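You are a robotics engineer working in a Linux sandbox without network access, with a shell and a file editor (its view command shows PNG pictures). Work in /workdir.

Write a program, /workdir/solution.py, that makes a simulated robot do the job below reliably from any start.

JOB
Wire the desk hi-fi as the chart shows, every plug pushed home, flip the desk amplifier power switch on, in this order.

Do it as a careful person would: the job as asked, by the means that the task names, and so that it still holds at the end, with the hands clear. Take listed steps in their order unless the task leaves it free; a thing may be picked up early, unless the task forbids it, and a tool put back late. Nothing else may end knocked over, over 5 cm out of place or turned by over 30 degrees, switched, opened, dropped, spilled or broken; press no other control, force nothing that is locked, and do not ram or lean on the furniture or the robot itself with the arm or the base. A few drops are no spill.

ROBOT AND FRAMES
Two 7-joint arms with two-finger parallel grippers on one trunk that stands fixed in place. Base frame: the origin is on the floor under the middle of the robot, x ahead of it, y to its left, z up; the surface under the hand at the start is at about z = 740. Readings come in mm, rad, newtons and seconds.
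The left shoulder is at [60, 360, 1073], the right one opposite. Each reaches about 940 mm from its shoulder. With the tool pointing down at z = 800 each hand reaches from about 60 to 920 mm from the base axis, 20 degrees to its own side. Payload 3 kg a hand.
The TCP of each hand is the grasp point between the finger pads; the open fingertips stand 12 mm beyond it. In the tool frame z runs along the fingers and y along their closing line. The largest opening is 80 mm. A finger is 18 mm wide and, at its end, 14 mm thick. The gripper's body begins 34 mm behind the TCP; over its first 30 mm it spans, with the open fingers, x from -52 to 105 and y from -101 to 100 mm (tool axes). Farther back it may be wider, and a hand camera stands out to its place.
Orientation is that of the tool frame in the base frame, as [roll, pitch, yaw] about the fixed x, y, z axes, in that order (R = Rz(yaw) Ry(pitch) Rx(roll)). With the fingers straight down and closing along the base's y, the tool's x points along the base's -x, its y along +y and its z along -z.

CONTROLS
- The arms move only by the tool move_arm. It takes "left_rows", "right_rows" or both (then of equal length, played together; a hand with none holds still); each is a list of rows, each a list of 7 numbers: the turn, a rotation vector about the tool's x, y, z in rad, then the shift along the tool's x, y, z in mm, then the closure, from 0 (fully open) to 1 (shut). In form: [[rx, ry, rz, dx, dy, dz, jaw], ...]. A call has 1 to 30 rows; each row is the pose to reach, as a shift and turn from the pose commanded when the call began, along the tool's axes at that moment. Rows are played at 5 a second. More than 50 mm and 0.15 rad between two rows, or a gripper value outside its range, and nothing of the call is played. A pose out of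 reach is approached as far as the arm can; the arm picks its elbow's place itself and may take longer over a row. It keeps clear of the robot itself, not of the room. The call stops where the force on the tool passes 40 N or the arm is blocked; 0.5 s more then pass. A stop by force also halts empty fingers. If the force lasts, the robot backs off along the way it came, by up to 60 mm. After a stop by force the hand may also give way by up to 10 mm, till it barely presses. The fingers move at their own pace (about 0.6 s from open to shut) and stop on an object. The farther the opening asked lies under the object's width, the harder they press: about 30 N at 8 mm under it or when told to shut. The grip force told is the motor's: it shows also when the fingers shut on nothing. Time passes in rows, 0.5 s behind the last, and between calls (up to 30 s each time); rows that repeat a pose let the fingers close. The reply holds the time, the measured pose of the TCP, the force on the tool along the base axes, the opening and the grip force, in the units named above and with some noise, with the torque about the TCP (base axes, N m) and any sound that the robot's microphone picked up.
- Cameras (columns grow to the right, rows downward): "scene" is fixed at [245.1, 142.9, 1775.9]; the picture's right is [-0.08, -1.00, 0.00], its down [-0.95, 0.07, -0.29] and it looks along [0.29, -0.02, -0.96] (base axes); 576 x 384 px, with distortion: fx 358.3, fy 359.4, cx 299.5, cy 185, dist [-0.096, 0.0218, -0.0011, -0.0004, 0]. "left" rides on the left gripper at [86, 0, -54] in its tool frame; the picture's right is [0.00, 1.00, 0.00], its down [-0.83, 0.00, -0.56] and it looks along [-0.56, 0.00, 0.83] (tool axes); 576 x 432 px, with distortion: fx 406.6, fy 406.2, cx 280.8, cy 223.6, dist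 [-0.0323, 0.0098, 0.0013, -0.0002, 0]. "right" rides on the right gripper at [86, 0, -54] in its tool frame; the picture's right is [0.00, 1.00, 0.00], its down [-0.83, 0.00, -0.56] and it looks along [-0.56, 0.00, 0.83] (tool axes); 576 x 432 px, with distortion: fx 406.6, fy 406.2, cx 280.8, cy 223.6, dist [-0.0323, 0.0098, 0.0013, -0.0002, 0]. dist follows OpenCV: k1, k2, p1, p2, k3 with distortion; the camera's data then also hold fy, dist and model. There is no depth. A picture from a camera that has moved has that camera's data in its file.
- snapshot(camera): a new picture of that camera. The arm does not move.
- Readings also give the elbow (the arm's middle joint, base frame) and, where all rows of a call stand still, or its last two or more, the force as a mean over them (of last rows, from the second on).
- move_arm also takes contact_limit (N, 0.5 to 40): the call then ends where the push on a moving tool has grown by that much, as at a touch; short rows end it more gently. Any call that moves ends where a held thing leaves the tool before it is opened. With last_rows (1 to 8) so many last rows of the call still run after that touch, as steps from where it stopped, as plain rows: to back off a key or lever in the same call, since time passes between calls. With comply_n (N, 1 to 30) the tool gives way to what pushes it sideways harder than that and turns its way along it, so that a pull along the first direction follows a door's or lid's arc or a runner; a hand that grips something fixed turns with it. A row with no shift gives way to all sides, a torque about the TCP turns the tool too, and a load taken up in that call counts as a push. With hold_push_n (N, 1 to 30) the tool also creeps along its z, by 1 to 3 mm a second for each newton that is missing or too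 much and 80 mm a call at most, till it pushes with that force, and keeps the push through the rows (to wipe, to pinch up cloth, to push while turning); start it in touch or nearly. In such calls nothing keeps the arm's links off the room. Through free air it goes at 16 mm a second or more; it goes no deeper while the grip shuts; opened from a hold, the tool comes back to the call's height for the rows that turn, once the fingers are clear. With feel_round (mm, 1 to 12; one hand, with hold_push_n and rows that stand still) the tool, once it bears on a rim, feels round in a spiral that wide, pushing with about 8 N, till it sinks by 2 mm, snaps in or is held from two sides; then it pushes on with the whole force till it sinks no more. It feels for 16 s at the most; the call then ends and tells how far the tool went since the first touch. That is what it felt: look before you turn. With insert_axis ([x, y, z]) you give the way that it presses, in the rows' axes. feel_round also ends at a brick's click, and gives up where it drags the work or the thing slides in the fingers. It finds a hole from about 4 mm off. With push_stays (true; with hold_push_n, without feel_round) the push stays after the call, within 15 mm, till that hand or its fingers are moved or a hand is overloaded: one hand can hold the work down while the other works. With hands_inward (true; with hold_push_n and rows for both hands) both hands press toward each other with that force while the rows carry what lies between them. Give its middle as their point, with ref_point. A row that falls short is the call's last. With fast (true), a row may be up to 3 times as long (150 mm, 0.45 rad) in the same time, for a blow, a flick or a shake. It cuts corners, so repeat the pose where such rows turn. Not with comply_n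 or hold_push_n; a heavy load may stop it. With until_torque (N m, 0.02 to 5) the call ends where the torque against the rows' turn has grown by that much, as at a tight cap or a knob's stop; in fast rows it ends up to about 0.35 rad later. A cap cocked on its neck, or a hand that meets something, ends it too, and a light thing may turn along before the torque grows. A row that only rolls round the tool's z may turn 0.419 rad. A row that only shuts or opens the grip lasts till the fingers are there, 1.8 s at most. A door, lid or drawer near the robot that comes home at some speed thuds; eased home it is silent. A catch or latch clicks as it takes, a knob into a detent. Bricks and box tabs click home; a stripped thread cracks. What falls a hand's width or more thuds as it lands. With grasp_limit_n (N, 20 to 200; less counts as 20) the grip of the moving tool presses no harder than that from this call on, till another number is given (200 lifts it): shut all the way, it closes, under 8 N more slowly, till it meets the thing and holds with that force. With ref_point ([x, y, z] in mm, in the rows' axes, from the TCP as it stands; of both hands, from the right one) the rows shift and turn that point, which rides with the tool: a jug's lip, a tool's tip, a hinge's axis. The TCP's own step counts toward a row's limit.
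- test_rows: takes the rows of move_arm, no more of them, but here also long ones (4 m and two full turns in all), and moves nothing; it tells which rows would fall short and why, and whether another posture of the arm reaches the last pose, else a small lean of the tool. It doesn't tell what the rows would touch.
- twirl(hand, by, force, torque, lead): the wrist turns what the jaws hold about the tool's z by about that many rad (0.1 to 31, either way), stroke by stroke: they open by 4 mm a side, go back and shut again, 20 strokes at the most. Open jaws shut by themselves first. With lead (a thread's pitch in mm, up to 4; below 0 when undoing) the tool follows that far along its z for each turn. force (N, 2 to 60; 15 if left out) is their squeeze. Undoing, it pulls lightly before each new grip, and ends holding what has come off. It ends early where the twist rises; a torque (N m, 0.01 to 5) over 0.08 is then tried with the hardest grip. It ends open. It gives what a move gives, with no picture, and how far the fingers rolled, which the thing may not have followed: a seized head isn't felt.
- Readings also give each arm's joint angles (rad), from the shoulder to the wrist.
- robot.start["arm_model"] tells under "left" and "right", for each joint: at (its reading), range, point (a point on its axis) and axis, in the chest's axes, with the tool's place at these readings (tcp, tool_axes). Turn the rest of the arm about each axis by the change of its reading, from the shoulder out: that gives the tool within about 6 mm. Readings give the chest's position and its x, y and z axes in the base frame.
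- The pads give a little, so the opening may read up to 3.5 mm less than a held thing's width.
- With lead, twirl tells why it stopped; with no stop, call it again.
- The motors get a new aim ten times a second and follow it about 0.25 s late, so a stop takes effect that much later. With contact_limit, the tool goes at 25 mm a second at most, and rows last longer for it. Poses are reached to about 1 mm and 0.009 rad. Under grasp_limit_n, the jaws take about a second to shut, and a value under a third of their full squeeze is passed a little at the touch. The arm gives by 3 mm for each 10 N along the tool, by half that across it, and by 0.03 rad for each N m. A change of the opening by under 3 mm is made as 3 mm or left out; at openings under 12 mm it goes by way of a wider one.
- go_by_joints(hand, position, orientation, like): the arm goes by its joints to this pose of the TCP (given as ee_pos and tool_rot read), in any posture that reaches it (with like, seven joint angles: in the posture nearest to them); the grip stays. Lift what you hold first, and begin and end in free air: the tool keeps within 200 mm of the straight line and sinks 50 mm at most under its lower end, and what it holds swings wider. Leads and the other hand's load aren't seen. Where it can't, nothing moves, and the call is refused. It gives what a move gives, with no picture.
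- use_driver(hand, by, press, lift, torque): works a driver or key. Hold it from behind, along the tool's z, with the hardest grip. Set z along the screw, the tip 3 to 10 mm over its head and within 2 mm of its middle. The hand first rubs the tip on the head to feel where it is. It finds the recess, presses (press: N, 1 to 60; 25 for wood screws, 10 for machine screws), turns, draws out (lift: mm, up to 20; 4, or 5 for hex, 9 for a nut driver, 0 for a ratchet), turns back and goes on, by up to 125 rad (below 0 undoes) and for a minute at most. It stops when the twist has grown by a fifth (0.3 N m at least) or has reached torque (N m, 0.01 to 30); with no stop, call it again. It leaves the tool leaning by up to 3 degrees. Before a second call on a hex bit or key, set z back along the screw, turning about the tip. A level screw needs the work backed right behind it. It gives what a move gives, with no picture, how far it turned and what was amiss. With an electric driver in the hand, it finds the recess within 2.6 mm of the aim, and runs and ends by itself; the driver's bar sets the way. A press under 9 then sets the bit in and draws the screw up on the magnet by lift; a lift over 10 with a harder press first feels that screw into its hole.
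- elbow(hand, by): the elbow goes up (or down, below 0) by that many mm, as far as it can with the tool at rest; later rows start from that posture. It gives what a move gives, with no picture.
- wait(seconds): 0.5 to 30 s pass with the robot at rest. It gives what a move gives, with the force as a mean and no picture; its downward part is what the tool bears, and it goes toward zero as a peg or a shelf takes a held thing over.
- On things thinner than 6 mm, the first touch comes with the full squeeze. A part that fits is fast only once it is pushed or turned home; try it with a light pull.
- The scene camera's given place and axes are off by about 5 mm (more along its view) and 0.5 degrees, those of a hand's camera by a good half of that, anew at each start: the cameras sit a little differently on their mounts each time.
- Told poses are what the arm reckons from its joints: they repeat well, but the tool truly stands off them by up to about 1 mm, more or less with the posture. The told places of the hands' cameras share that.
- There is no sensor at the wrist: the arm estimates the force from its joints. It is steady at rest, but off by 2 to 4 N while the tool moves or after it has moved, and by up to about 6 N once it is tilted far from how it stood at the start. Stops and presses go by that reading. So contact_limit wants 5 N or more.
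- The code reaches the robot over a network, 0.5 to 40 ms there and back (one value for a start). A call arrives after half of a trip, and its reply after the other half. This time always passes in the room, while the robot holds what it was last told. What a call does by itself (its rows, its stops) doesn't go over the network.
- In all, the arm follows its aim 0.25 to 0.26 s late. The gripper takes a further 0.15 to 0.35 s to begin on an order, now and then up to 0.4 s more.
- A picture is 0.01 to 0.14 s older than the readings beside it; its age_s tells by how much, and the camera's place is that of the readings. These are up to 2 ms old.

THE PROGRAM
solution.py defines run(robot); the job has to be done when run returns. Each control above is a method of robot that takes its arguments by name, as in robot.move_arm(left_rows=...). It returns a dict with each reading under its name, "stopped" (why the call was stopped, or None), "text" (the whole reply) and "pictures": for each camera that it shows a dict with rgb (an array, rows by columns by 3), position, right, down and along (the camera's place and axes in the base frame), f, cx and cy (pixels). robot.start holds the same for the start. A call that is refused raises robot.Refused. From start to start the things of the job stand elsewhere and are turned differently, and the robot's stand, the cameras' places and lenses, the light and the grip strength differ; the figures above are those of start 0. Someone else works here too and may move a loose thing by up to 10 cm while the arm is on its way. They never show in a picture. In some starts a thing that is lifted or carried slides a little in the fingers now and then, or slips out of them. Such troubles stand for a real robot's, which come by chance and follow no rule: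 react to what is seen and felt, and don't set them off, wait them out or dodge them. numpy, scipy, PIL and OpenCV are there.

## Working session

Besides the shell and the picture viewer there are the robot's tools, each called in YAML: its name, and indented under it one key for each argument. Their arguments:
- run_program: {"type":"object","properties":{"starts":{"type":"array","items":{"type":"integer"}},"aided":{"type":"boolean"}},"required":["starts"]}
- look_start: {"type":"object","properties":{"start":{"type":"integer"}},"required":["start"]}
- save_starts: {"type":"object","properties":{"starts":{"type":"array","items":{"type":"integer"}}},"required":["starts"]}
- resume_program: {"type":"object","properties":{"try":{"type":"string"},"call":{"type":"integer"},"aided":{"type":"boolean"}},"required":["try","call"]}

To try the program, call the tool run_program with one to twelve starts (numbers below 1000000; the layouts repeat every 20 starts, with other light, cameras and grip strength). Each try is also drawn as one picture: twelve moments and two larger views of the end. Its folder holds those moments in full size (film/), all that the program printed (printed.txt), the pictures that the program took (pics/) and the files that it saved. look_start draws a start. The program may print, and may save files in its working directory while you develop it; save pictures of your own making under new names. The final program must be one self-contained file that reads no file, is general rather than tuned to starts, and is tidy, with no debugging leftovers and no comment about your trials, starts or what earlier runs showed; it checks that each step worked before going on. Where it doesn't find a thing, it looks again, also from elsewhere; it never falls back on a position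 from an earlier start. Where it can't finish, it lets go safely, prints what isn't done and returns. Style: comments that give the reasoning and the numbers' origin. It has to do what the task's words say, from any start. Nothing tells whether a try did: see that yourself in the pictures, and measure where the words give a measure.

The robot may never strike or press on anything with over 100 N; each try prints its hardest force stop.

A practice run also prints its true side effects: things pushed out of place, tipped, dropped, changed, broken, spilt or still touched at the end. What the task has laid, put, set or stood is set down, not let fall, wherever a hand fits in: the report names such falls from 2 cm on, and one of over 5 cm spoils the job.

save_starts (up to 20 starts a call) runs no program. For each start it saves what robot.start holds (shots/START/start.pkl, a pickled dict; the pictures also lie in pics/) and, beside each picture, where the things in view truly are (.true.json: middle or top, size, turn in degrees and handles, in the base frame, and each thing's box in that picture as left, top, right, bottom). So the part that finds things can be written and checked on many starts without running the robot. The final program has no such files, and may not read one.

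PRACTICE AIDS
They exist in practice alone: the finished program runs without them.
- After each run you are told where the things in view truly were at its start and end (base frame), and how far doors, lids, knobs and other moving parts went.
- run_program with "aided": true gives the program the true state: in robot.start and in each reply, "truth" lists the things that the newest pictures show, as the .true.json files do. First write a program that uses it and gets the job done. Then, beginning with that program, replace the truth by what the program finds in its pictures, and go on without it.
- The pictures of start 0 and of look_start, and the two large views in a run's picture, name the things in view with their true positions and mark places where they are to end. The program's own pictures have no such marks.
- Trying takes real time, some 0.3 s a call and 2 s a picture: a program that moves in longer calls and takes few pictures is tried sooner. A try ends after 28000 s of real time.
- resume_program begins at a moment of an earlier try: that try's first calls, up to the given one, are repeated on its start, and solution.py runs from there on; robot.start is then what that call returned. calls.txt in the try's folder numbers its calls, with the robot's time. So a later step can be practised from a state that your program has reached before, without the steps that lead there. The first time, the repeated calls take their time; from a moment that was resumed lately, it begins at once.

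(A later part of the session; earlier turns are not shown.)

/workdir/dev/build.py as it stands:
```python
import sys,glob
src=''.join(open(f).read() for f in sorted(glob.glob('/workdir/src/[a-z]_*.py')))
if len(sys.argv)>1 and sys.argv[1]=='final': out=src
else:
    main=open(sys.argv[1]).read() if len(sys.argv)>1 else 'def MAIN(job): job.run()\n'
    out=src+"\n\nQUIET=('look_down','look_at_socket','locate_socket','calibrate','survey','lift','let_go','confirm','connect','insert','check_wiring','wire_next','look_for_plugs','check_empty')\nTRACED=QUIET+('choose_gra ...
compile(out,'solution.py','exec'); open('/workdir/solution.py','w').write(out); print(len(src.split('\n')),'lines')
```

```bash
cd /workdir; cat src/d_plan.py
```

```text
# ---------------------------------------------------------------------------------------
# Planning
# ---------------------------------------------------------------------------------------

HOVER = DESK + 68.0         # TCP height at which fingers and a held plug pass over all cords
LOW_TIPS = 0.8              # fingertips this far over the desk hold a plug well below its axis
HIGH_TIPS = 5.3             # ... and this far over it they pass over a lying cord (4.5 to 5 thick)
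PINCH_OPENING = 17.0        # round a cord

# The hand without its fingers, in the tool frame.
HAND_HULL = np.vstack([
    *[grid((-x, x), np.linspace(-100, 100, 21), [z]) for x, z in ((16.4, -34), (23, -60), (31, -90))],  # body
    grid([-52], (-16, 0, 16), (-45.5, -65, -85)),                                   # case on its front
    *[grid([x], (-22, 0, 22), [z]) for x, z in ((78, -63), (98, -49), (112, -69))],     # camera
    *[np.insert(circle(50, 16), 2, z, 1) for z in (-107, -140, -180)]])             # wrist

# firm: the plug will sit straight and deep enough in the fingers to be pushed home.
# covered: its nose lies under another cord, which it would take along if lifted there.
Grasp = namedtuple('Grasp', 'cost tool opening firm covered')


def hand_points(opening, load=()):
    return np.vstack([HAND_HULL, finger_points(opening, 1), finger_points(opening, -1), *load])


def clearance(boxes, points):
    """Least distance of points (... x n x 3) from the boxes and the plugs in them."""
    least = np.full(points.shape[:-2], np.inf)
    for box in boxes.values():
        x, y, _ = np.moveaxis(box.pose.inverse()(points), -1, 0)
        for x0, x1, y0, y1, height in box.blocks():
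            outside = np.maximum.reduce([x0 - x, x - x1, y0 - y, y - y1, points[..., 2] - DESK - height])
            least = np.minimum(least, outside.min(-1))
    return least


def headway(boxes, box, points):
    """How far these points can follow a sliding box before they meet another one."""
    others = {name: other for name, other in boxes.items() if other is not box}
    free = clearance(others, points + np.arange(SLIDE)[:, None, None] * box.pose.axes[:, 0]) > 0.5
    return float(np.cumprod(free).sum())


def between(a, b, shares):
    """Poses along the straight way from a to b."""
    turning = Rotation.from_matrix(a.axes.T @ b.axes).as_rotvec()
    return [Pose(a.origin + share * (b.origin - a.origin), a.axes @ Rotation.from_rotvec(share * turning).as_matrix())
            for share in shares]


def distances(a, b):
    """Shift in mm and turn in rad between two poses."""
    return np.linalg.norm(b.origin - a.origin), Rotation.from_matrix(a.axes.T @ b.axes).magnitude()


def route(boxes, start, goal, points):
    """Poses that take the points (tool frame) to the goal: straight, else round by the front."""
    def room(poses):
        return clearance(boxes, np.array([pose(points) for pose in poses])).min()

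    def detour(back_first, back_last, rise):
        height = max(start.origin[2], goal.origin[2]) + rise
        first, last = start.shifted([-back_first, 0, 0]), goal.shifted([-back_last, 0, 0])
        return [first, first.shifted(UP * (height - first.origin[2])),
                last.shifted(UP * (height - last.origin[2])), last, goal]

    def ways():
        yield [goal]
        backs = (0, 25, 60, 120)
        for choice in sorted(itertools.product(backs, backs, (0, 40, 150)), key=sum):
            yield detour(*choice)

    wanted = min(10.0, room([start]), room([goal])) - 0.5       # 10 covers the arm's lag in bends
    best, best_room = None, -np.inf
    for way in ways():
        legs = [(a, b, distances(a, b)) for a, b in zip([start] + way, way)]
        way_room = min(room(between(a, b, np.linspace(0, 1, 2 + int(shift / 8 + turning / 0.08))))
                       for a, b, (shift, turning) in legs)
        if way_room > best_room:
            best, best_room = [b for _, b, (shift, turning) in legs if shift > 0.01 or turning > 1e-4], way_room
        if best_room >= wanted:
            break
    return best


def gripping_pose(plug, along, tilt, skew=0.0, tips=LOW_TIPS):
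    """The tool about a lying plug, its lowest fingertip corner `tips` over the desk."""
    x, y, _ = plug([along, 0, 0])
    drop = 12.3 * np.cos(np.radians(tilt)) + 8.75 * abs(np.sin(np.radians(tilt)))
    return tool_pose([x, y, DESK + tips + drop], plug.heading + skew, tilt)


def plug_footprint(kind):
    """Points 1 apart that fill a plug as seen from above."""
    points = grid(np.arange(-kind.reach, kind.reach + 0.1), np.arange(-kind.width / 2, kind.width / 2 + 0.1), [0])
    x, y, _ = points.T
    on_pin = np.any([abs(y - pin) <= 2 for pin in kind.pins], 0)
    return points[np.where(x < kind.rear, abs(y) <= 4, (x <= kind.seat) | on_pin)]


class Clutter:
    """How much room the other things on the desk leave round one plug."""

    def __init__(self, desk, colour, plug):
        self.desk = desk
        own = np.zeros(desk.SHAPE, np.uint8)
        index = np.clip(np.round(plug(plug_footprint(KINDS[colour]))[:, :2] - desk.corner).astype(int),
                        0, np.subtract(desk.SHAPE, 1))
        own[index[:, 0], index[:, 1]] = 1
        wide = cv2.dilate(own, np.ones((9, 9))) > 0     # a plug 14 high, seen aslant, looks larger
        brass = cv2.morphologyEx((desk.looks['brass'] > 0.6).astype(np.uint8), cv2.MORPH_OPEN, np.ones((2, 2))) > 0
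        others = np.any([lead for name, lead in desk.leads.items() if name != colour], 0)
        # Blurred edges of a plug take on other colours, but only in slivers.
        others &= ~wide | (cv2.morphologyEx(others.astype(np.uint8), cv2.MORPH_OPEN, np.ones((3, 3))) > 0)
        things = others | ((desk.leads[colour] | brass) & ~wide)
        bodies = cv2.morphologyEx(things.astype(np.uint8), cv2.MORPH_OPEN, np.ones((9, 9))) > 0
        crossing = others & (cv2.erode(own, np.ones((3, 3))) > 0)
        hanging, fixed, closed = np.zeros((3, *desk.SHAPE), bool)
        filled = filled_sockets(desk.boxes)
        for name, box in filled:        # a cord comes down to the desk some 130 from its socket
            from_seat = np.linalg.norm(desk.cells - desk.boxes[box].seat(name).origin[:2], axis=2)
            hanging |= desk.leads[name] & (from_seat < 130)
            fixed |= desk.leads[name] & others
            closed |= desk.leads[name] & (partner_of((name, box)) in filled)
        self.to_things = self.distance(things)
        self.to_tall_things = self.distance(bodies | (brass & ~wide) | crossing | (hanging & things))
        self.to_other_leads = self.distance(others | desk.unseen)
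        self.to_fixed_leads = self.distance(fixed)
        self.to_loops = self.distance(closed & hanging)     # these do not give way: a pull there moves boxes

    @staticmethod
    def distance(mask):
        return cv2.distanceTransform((~mask).astype(np.uint8), cv2.DIST_L2, 5)

    def room(self, layer, tool, opening, strip=True):
        """Free distance round the fingertips, with or without the strip that they sweep in closing."""
        half = opening / 2 + 14.5
        tips = grid(np.linspace(-8.75, 8.75, 7), np.linspace(-half, half, int(half / 1.5)), [12.2])
        return float(self.desk.read(layer, tool(tips[strip | (abs(tips[:, 1]) > opening / 2 - 2)])).min())


def plan_grasps(desk, colour, plug, seat):
    """Ways to take a lying plug, best first."""
    kind, clutter = KINDS[colour], Clutter(desk, colour, plug)
    footprint = plug(plug_footprint(kind))
    nose = plug(grid(np.arange(kind.front, kind.reach + 5, 2), kind.pins, [0]))
    covered = desk.read(clutter.to_other_leads, nose).min() < 6
    # Tilted fingers touch some 4 ahead of the TCP, so -8 centres them on a plug's body.
    alongs = (-5.5, -2.5, -9.0, -12.0) if kind is PHONO else (-9.0, -12.0, -15.0, -18.0)
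    grasps = []
    # Near the shoulder the wrist allows less tilt; upright, the fingertips can stand over a cord.
    stances = [(kind.tilt - less, LOW_TIPS) for less in (0, 3, 6, 9)] + [(5.0, HIGH_TIPS), (kind.tilt, HIGH_TIPS)]
    for along, skew, (tilt, tips) in itertools.product(alongs, (0, -10, 10, -20, 20, -32, 32, -45, 45), stances):
        tool = gripping_pose(plug, along, tilt, skew, tips)
        # Centre the jaws on the part of the plug that lies between the pads.
        local = Pose(tool([0, 0, 8]), turn(tool.heading)).inverse()(footprint)
        across = local[abs(local[:, 0]) < 13, 1]
        tool = tool.shifted(tool.axes[:, 1] * (across.max() + across.min()) / 2)
        seated = seat @ Pose(plug.origin, turn(plug.heading)).inverse() @ gripping_pose(plug, along, tilt)
        short = max(0, 2.5 - clearance(desk.boxes, seated(hand_points(kind.width))))
        # The jaws turn a plug square only if they bear on the middle of its body.
        most_skew = 20 if kind is PHONO else 10 * (along >= -12)
        firm = tips == LOW_TIPS and abs(skew) <= most_skew and short <= kind.spare
        for gap, gap_cost in ((8.0, 0), (5.0, 3), (3.0, 8)):
            opening = np.ptp(across) + 2 * gap
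            room = clutter.room(clutter.to_things if tips == LOW_TIPS else clutter.to_tall_things, tool, opening)
            if room < 2:
                continue
            room = min(room, clearance(desk.boxes, tool(hand_points(opening))) - 1)
            if room < 2:
                continue
            cost = (gap_cost + 0.4 * abs(skew) + 0.7 * abs(along - alongs[0]) + 25 * np.exp(-room / 4)
                    + (10 * (short > 0) + 2 * short if firm else 50)
                    + (kind.tilt - tilt if tips == LOW_TIPS else 10 + tilt / 2))
            grasps.append(Grasp(cost, tool, opening, firm, covered))
    return sorted(grasps, key=lambda grasp: grasp.cost)


def hanging_cord(colour, sockets):
    """Outline of a lead's stiff cord where it stands out over the desk from one or two sockets."""
    if len(sockets) == 1:
        return np.float32([sockets[0][:2], sockets[0][:2] - (120, 0)])
    right, left = sorted((socket[:2] for socket in sockets), key=lambda socket: socket[1])
    radius = (left[1] - right[1]) / 2
    legs = 40 + (CORD_LENGTHS[colour] - np.pi * radius) / 2         # the cord begins 40 from the face
    bow = (left + right) / 2 - (legs, 0) + circle(radius, 24)[6:19]
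    return np.float32([left + (99, 0), *bow, right + (99, 0)])


def hanging_cords(boxes, plugged):
    """The outlines for all leads, if these sockets, as (colour, name of box), are filled."""
    ends = {colour: [boxes[name].socket(colour).origin for name in names if (colour, name) in plugged]
            for colour, names in CHART.items()}
    return [hanging_cord(colour, sockets) for colour, sockets in ends.items() if sockets]


def depth_in(outline, point):
    """How far a point lies inside an outline; outside it is negative."""
    return cv2.pointPolygonTest(outline, (float(point[0]), float(point[1])), True)


def is_ringed(cords, point):
    return any(depth_in(cord, point) > 0 for cord in cords)


def is_trapped(cords, point, *sockets):
    """Whether a point lies within a closed lead that has none of these sockets within it."""
    return any(depth_in(cord, point) > 0 > max(depth_in(cord, socket) for socket in sockets) for cord in cords)


def hindrance(cords, colour, point, socket):
    """What hanging cords add to the work of taking a plug, in extra handlings to be expected.

    The open fingers reach some 22 beyond its sides; right under a cord not even its own can be pinched.
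    """
    gaps = np.array([max(abs(depth_in(cord, point)) - KINDS[colour].width / 2, 0) for cord in cords])
    beside, under = np.exp(-(gaps / 27) ** 2).sum(), np.exp(-(gaps / 8) ** 2).sum()
    return 2 * beside + 1.5 * under + 0.4 * is_ringed(cords, point) + 3 * is_trapped(cords, point, socket)


def filled_sockets(boxes):
    return frozenset((colour, box.name) for box in boxes.values() for colour in box.filled)


def partner_of(socket):
    colour, name = socket
    return colour, next(other for other in CHART[colour] if other != name)


def rank_sockets(boxes, plugs):
    """For each socket with a known plug: the hindrance of the best order that begins with it."""
    sockets = {(colour, name): boxes[name].socket(colour).origin for colour in CHART for name in CHART[colour]}

    def trailed(key):
        """A light plug goes a third of the way to where its cord, 95 wide, would have it beside its partner."""
        plug, first = plugs[key].origin, sockets[partner_of(key)]
        beside = first + [-90, np.copysign(95, sockets[key][1] - first[1]), 0]
        return plug + (beside - plug) * (0.33 if KINDS[key[0]] is PHONO else 0.0)

    def cost(key, plugged):
        place = trailed(key) if partner_of(key) in plugs and partner_of(key) in plugged else plugs[key].origin
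        return hindrance(cords_of(plugged), key[0], place, sockets[key]) + least(plugged | {key})

    @lru_cache(None)
    def cords_of(plugged):
        return hanging_cords(boxes, plugged)

    @lru_cache(None)
    def least(plugged):
        return min((cost(key, plugged) for key in plugs if key not in plugged), default=0.0)

    return {key: cost(key, filled_sockets(boxes)) for key in plugs}


def free_spots(desk, colour, plug, seat):
    """Where to lay a plug so that it can be taken firmly, best first: before its socket, clear of other leads."""
    kind, clutter = KINDS[colour], Clutter(desk, colour, plug)
    cords = hanging_cords(desk.boxes, filled_sockets(desk.boxes))
    # Within 130 of the face even the shortest cord is slack with its other end plugged in.
    spots = [Pose([*seat([-x, y, 0])[:2], LYING], seat.axes)
             for x, y in grid(np.arange(55, 120, 8), np.arange(-96, 97, 8))]

    def cost(spot):
        room = min(clutter.room(clutter.to_other_leads, gripping_pose(spot, kind.grip, kind.tilt), kind.width + 10),
                   desk.read(clutter.to_other_leads, spot(plug_footprint(kind))).min())
        return (200 * np.exp(-room / 8) + 100 * hindrance(cords, colour, spot.origin, seat.origin)
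                + 0.6 * abs(seat.inverse()(spot.origin)[1]) + 0.3 * abs(distances(spot, plug)[0] - 50))

    return sorted(spots, key=cost)


def plan_drags(desk, colour, plug, seat):
    """Ways to draw a plug free by its cord, best first, as the opening and the tool's poses."""
    def ways(pinch, piece, stiff):
        """To a free spot, first out backwards from under what lies on it; else just away. With their costs."""
        for (rank, spot), back in itertools.product(enumerate(spots), (40, 0)):
            goal = Pose(spot.origin, turn(plug.heading + stiff * np.clip(wrap(spot.heading - plug.heading), -25, 25)))
            yield (0.3 * rank + 5 * (back == 0), pinch.shifted(-back * ahead(plug.heading)),
                   goal @ plug.inverse() @ pinch)
        pulls = [-length * ahead(piece.heading + aside) for length in (70, 40) for aside in range(-80, 81, 20)]
        costs = [45 + 5 * hindrance(cords, colour, plug.origin + pull, seat.origin) for pull in pulls]
        for index in np.argsort(costs):
            yield costs[index], pinch, pinch.shifted(pulls[index])

    def works(pinch, way, length, opening):
        path = np.linspace(way[0].origin, way[1].origin, 8)
        pulls = distances(way[1], plug)[0] - distances(way[0], plug)[0] > 0.5 * distances(*way)[0]
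        slack = all(np.linalg.norm(path - anchor, axis=1).max() < 0.8 * (CORD_LENGTHS[colour] - length)
                    for anchor in anchors)
        poses = [pose for a, b in zip((pinch, *way), way) for pose in between(a, b, np.linspace(0, 1, 8))]
        return ((length <= stiff_length or pulls) and slack
                and all(clutter.room(clutter.to_loops, pose, 5) > 1 for pose in poses)
                and min(clearance(desk.boxes, pose(hand_points(opening))) for pose in way) > 3)

    stiff_length = 35       # only so short a piece of cord can push its plug, or turn it a little
    clutter, cords = Clutter(desk, colour, plug), hanging_cords(desk.boxes, filled_sockets(desk.boxes))
    anchors = [box.seat(colour)([-KINDS[colour].reach, 0, 0]) for box in desk.boxes.values() if colour in box.filled]
    pieces = list(zip(itertools.count(0, 5), desk.cord(colour, plug, 130)))[3::2]
    spots, drags = free_spots(desk, colour, plug, seat)[:80], []
    # As a last resort, a loose cord that runs alongside is pinched and drawn along with it.
    for (length, piece), (opening, alone) in itertools.product(pieces, ((PINCH_OPENING, True), (28.0, False))):
        # A pinch is the same either way round; the camera is kept on the robot's side.
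        pinch = gripping_pose(piece @ Pose([0, 0, 0], turn(180 * (abs(piece.heading) > 90))), 0, 5)
        room = min(clutter.room(clutter.to_other_leads, pinch, opening, alone),
                   clutter.room(clutter.to_fixed_leads, pinch, opening),
                   clearance(desk.boxes, pinch(hand_points(opening))))
        if room < 2 or desk.read(desk.looks[colour], piece.origin) < 0.4:
            continue
        for cost, *way in ways(pinch, piece, length <= stiff_length):
            if works(pinch, way, length, opening):
                cost += 25 * np.exp(-room / 4) + 0.3 * length + 20 * (not alone)
                drags.append((cost, opening, pinch, *(pose.shifted(5 * UP) for pose in way)))
                break
    return [drag[1:] for drag in sorted(drags, key=lambda drag: drag[0])]
```

```bash
cd /workdir; sed -n '1,84p;126,400p' src/c_plugs.py
```

```text
def plug_parts(kind):
    """A plug's convex parts as corner points: strain relief, body, then the brass."""
    def turned(*profile, y=0.0):
        return np.vstack([np.insert(circle(radius, 16) + [y, 0], 0, x, 1) for x, radius in profile])

    relief = turned((-kind.reach, 2.9), (kind.rear, kind.relief))
    if kind is PHONO:
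        body = turned((kind.rear, 5.5), (kind.rear + 2, 6.9), (kind.front - 1, 6.9), (kind.front, 6.2))
        return [relief, body, turned((kind.front, 5.5), (kind.seat, 5.5)), turned((kind.seat, 1.6), (kind.reach, 1.6))]
    corners = grid((kind.rear + 1.5, kind.front - 1.5), (-14.5, 14.5), (-5.5, 5.5))      # rounded by 1.5
    body = (corners[:, None] + 1.5 * np.vstack([np.eye(3), -np.eye(3)])).reshape(-1, 3)
    return [relief, body, *[turned((kind.front, 2), (kind.reach, 2), y=y) for y in kind.pins]]


def plug_outline(view, kind, pose):
    """The outlines of a plug's parts that show in the view: points in its frame, normals, groups."""
    parts = plug_parts(kind)
    eye = pose.inverse()(view.camera.origin)
    points, normals, groups, nearer = [], [], [], []
    for index in sorted(range(len(parts)), key=lambda i: np.linalg.norm(parts[i].mean(0) - eye)):
        pixels = view.project(pose(parts[index])).astype(np.float32)
        hull = cv2.convexHull(pixels, returnPoints=False)[:, 0]
        for a, b in zip(hull, np.roll(hull, -1)):
            du, dv = pixels[b] - pixels[a]
            length = np.hypot(du, dv)
            count = int(np.ceil(length / 3))
            for share in (np.arange(count) + 0.5) / max(count, 1):
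                pixel = (pixels[a] + share * (pixels[b] - pixels[a])).tolist()
                if all(cv2.pointPolygonTest(other, pixel, True) < -1 for other in nearer):
                    points.append(parts[index][a] + share * (parts[index][b] - parts[index][a]))
                    normals.append((dv / length, -du / length))
                    groups.append(8 * index + round(np.arctan2(dv, du) * 4 / np.pi) % 8)
        nearer.append(pixels[hull])
    return np.array(points), np.array(normals), np.array(groups)


def fit_plug(view, colour, pose, spans, steps, doubts=np.inf):
    """The plug's pose near the given one, by its outlines; None if no such plug shows there.

    spans and steps are for x, y, z, heading and pitch in the plug's frame. A change by one
    of its doubts must pay for itself with 1 % more score.
    """
    kind = KINDS[colour]
    free = np.flatnonzero(spans)

    def changes(trials):
        full = np.zeros((len(trials), 5))
        full[:, free] = trials
        return full

    def score(trials):
        change = changes(trials)
        turns = Rotation.from_euler('ZY', change[:, 3:], degrees=True).as_matrix()
        placed = pose(points @ turns.transpose(0, 2, 1) + change[:, None, :3])
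        return view.edge_score(placed, normals, groups) / (1 + 0.01 * ((change / doubts) ** 2).sum(1))

    points, normals, groups = plug_outline(view, kind, pose)
    change = changes(search(score, np.array(spans)[free], np.array(steps)[free])[0][None])[0]
    pose = pose @ Pose(change[:3], turn(*change[3:]))
    return pose if plug_shows(view, colour, pose) else None


def has_colours(colour, body, relief):
    """Whether the first tones have the lead's colour and the second are a black strain relief's."""
    if np.isnan(body[:, 0]).mean() > 0.5 or np.isnan(relief[:, 0]).mean() > 0.5:
        return False
    body, relief = np.nanmedian(body, 0), np.nanmedian(relief, 0)
    if colour == 'white':       # in the hand's shade it is no brighter than the desk, only still neutral
        return bool(np.hypot(body[0], body[1] - 0.05) < 0.2 and body[2] - relief[2] > 0.7)
    return bool(likeness(body, colour) > 0.4 and likeness(relief, 'black') > 0.4)


def plug_shows(view, colour, pose):
    kind = KINDS[colour]
    across = np.linspace(-1, 1, 5) * (kind.width / 2 - 3.5)
    body = view.tone_at(pose(grid(np.linspace(kind.rear + 3, kind.front - 3, 5), across, [5.5])))
    relief = view.tone_at(pose(grid((kind.rear - 5, kind.rear - 3), (-1.5, 0, 1.5), [3.0])))
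    return has_colours(colour, body, relief)


def fit_plugged(view, colour, seat):
    """The pose of a plug that is in its socket, even if that has moved or the plug droops; else None."""
    seat = seat.shifted(-0.7 * UP)      # the play of the pin in its hole
    for spans in ((9, 5, 0, 3, 0), (20, 16, 0, 8, 0)):
    seen = pose @ Pose([0, 0, middle], turn(0, -np.degrees(np.arctan(slope))))
    face = view.tone_at(seen(np.insert(arc[2:-2] * 5.6, 0, kind.rear, 1)))
    black = view.tone_at(seen(np.insert(arc[2:-2] * 3.5, 0, kind.rear - 3, 1)))
    if not has_colours(colour, face, black):
        return None
    # Its lower end lay on the desk, which is known better than camera and arm measure (to 1.5).
    return seen.shifted(-np.clip(middle + min(slope * kind.rear, slope * kind.front), -1.5, 1.0) * pose.axes[:, 2])


class DeskMap:
    """What a view from above shows in front of the boxes, on a 1 mm grid."""

    SHAPE = (360, 520)      # about what the camera sees from the look-down pose

    def __init__(self, view, boxes, aim):
        self.view, self.boxes, self.aim = view, boxes, aim
        self.corner = np.round(view.camera.origin[:2] - (170, 260))
        self.cells = grid(*map(np.arange, self.SHAPE)).reshape(*self.SHAPE, 2) + self.corner
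        points = np.insert(self.cells, 2, LYING, axis=2)
        tone = view.tone_at(points)
        tone[[0, -1]] = tone[:, [0, -1]] = np.nan       # what lies off the map is read at its rim
        self.out_of_sight = np.isnan(tone[..., 0])
        for box in boxes.values():
            inside = box.pose.inverse()(points)
            tone[(inside[..., 0] > -1) & (abs(inside[..., 1]) < box.type.width / 2 + 30)] = np.nan
        self.unseen = np.isnan(tone[..., 0])
        tone = np.nan_to_num(tone)
        # The desk's front edge parts strips that are mostly unlike the desk from those that are like it.
        strange = (np.hypot(tone[..., 0], tone[..., 1]) > 0.3) | (tone[..., 2] < -0.8)
        votes = np.cumsum(cv2.blur(np.where(self.unseen, 0, strange - 0.5), (161, 1)), 0)
        self.out_of_sight |= np.arange(self.SHAPE[0])[:, None] < votes.argmax(0)
        self.unseen |= self.out_of_sight
        tone[self.unseen] = 0
        clear = votes.max(0) > 4
        self.edge = self.corner[0] + np.median(votes.argmax(0)[clear]) if clear.sum() > 200 else None
        # Brightness counts against the desk near by, since the arms throw wide soft shadows.
        light = np.clip(tone[..., 2] * 64 + 160, 0, 255).astype(np.uint8)
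        tone[..., 2] -= np.where(self.unseen, 0, (cv2.medianBlur(light, 61) - 160.0) / 64)
        self.looks = {name: likeness(tone, name) for name in (*KINDS, 'brass', 'black')}
        self.leads = {}
        for colour in KINDS:
            _, labels, stats, _ = cv2.connectedComponentsWithStats((self.looks[colour] > 0.5).astype(np.uint8))
            self.leads[colour] = (labels > 0) & (stats[labels, cv2.CC_STAT_AREA] >= 20)    # less is grain

    def read(self, layer, points):
        index = np.clip(np.round(points[..., :2] - self.corner).astype(int), 0, np.subtract(self.SHAPE, 1))
        return layer[index[..., 0], index[..., 1]]

    def centres(self, plug):
        """Off the picture's middle, heights show as shifts and the plug's surroundings are cut off."""
        x, y, _ = plug.origin - self.aim
        return -85 < x < 120 and abs(y) < 80 and self.shows(plug)

    def shows(self, plug):
        return not self.read(self.out_of_sight, plug(grid((-24, -12, 0, 12), (-6, 6), [0]))).any()

    def crowds(self, other, colour, plug):
        """Whether another lead passes within 20 of a plug or its first 40 of cord, without lying on that."""
        near = plug(grid(np.arange(-65, 12, 2), np.arange(-20, 21, 2), [0]))
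        return (self.read(self.leads[other], near).sum() > 15
                and sum(self.read(self.leads[other], piece(grid(range(-2, 3), [0], [0]))).sum()
                        for piece in self.cord(colour, plug, 50)) < 3)

    def plugs(self, colour):
        """Poses of the loose plugs of one colour, the surest first."""
        kind, own = KINDS[colour], self.looks[colour]
        half, along = kind.width / 2, np.linspace(kind.rear + 2.5, kind.front - 2.5, 6)
        template = [(own, grid(along, np.linspace(2 - half, half - 2, 5))),                     # body
                    (own, grid(along, (-half - 3.5, half + 3.5))),                              # beside it
                    (self.looks['black'], grid(np.linspace(2 - kind.reach, kind.rear - 2.5, 4), (-1.5, 0, 1.5))),
                    (self.looks['brass'], grid(np.linspace(kind.front + 3, kind.reach - 3, 5), kind.pins)),
                    (own, grid(-kind.reach - np.arange(3, 9, 2), [0]))]                         # cord
        # A cord, 4.5 thick, fills 0.4 of a square of 11.
        places = self.cells[::2, ::2][cv2.blur(own, (11, 11))[::2, ::2] > 0.42][:8000]
        headings = np.arange(-180, 180, 5)
        body, beside, relief, brass, cord = np.array(
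            [[self.read(layer, places[:, None] + points @ turn(heading)[:2, :2].T).mean(1) for heading in headings]
             for layer, points in template])
        scores = (0.4 * (body - beside) + 0.3 * relief + 0.15 * (brass + cord)) * (body > 0.5) * (body - beside > 0.3)
        # Plugs in sockets stand 29 higher, and so seem further off. They are wiped out with those found.
        known = [Pose(self.view.cast(box.seat(colour).origin, LYING), box.pose.axes)
                 for box in self.boxes.values() if colour in box.filled]
        found = []
        while scores.size and len(known) + len(found) < 2:
            for plug in known + found:
                x, y, _ = plug.inverse()(np.insert(places, 2, LYING, 1)).T
                scores[:, (abs(x + 15) < 40) & (abs(y) < half + 3)] = 0
            i, j = np.unravel_index(scores.argmax(), scores.shape)
            if scores[i, j] < 0.5:      # a plug in full sight scores about 0.9, one with a cord across it 0.7
                break
            rough = Pose([*places[j], LYING], turn(headings[i]))
            found.append(fit_plug(self.view, colour, rough, (3, 2, 0, 8, 0), (0.7, 0.7, 1, 2, 1)) or rough)
        return [plug for plug in found if self.shows(plug)]

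    def cord(self, colour, plug, length):
        """Poses along a plug's cord, 5 apart and pointing towards the plug.

        The best hundred courses are followed at once, which carries over where leads cross it.
        """
        own = cv2.GaussianBlur(self.looks[colour], (0, 0), 1.5)
        courses, scores = np.array([[[*plug([-KINDS[colour].reach, 0, 0])[:2], plug.heading]]]), np.zeros(1)
        for _ in range(length // 5):
            index, bend = grid(range(len(courses)), (-16, -8, 0, 8, 16)).T
            courses = courses[index.astype(int)]
            heading = np.radians(courses[:, -1, 2] + bend)
            points = courses[:, -1, :2] - 5 * np.c_[np.cos(heading), np.sin(heading)]
            scores = scores[index.astype(int)] + self.read(own, points) - (bend / 40) ** 2
            best = np.argsort(-scores)[:100]
            courses, scores = np.hstack([courses, np.c_[points, np.degrees(heading)][:, None]])[best], scores[best]
        return [Pose([x, y, LYING], turn(heading)) for x, y, heading in courses[0]]
```

```bash
cd /workdir; python3 dev/build.py final; awk 'length>120' solution.py; grep -n "open(\|pickle\|truth\|import " solution.py; rm -rf /tmp/src_final2; cp -r src /tmp/src_final2; md5sum solution.py
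```

```text
1812 lines
11:import itertools
12:import re
13:from collections import Counter, namedtuple
14:from functools import lru_cache
16:import cv2
17:import numpy as np
18:from scipy.optimize import least_squares
19:from scipy.spatial.transform import Rotation
403:def socket_is_open(view, colour, socket):
448:    return socket if socket_is_open(view, colour, socket) else None
1ab8e0d4a46f1c9b7df46238c2c80b73  solution.py
```

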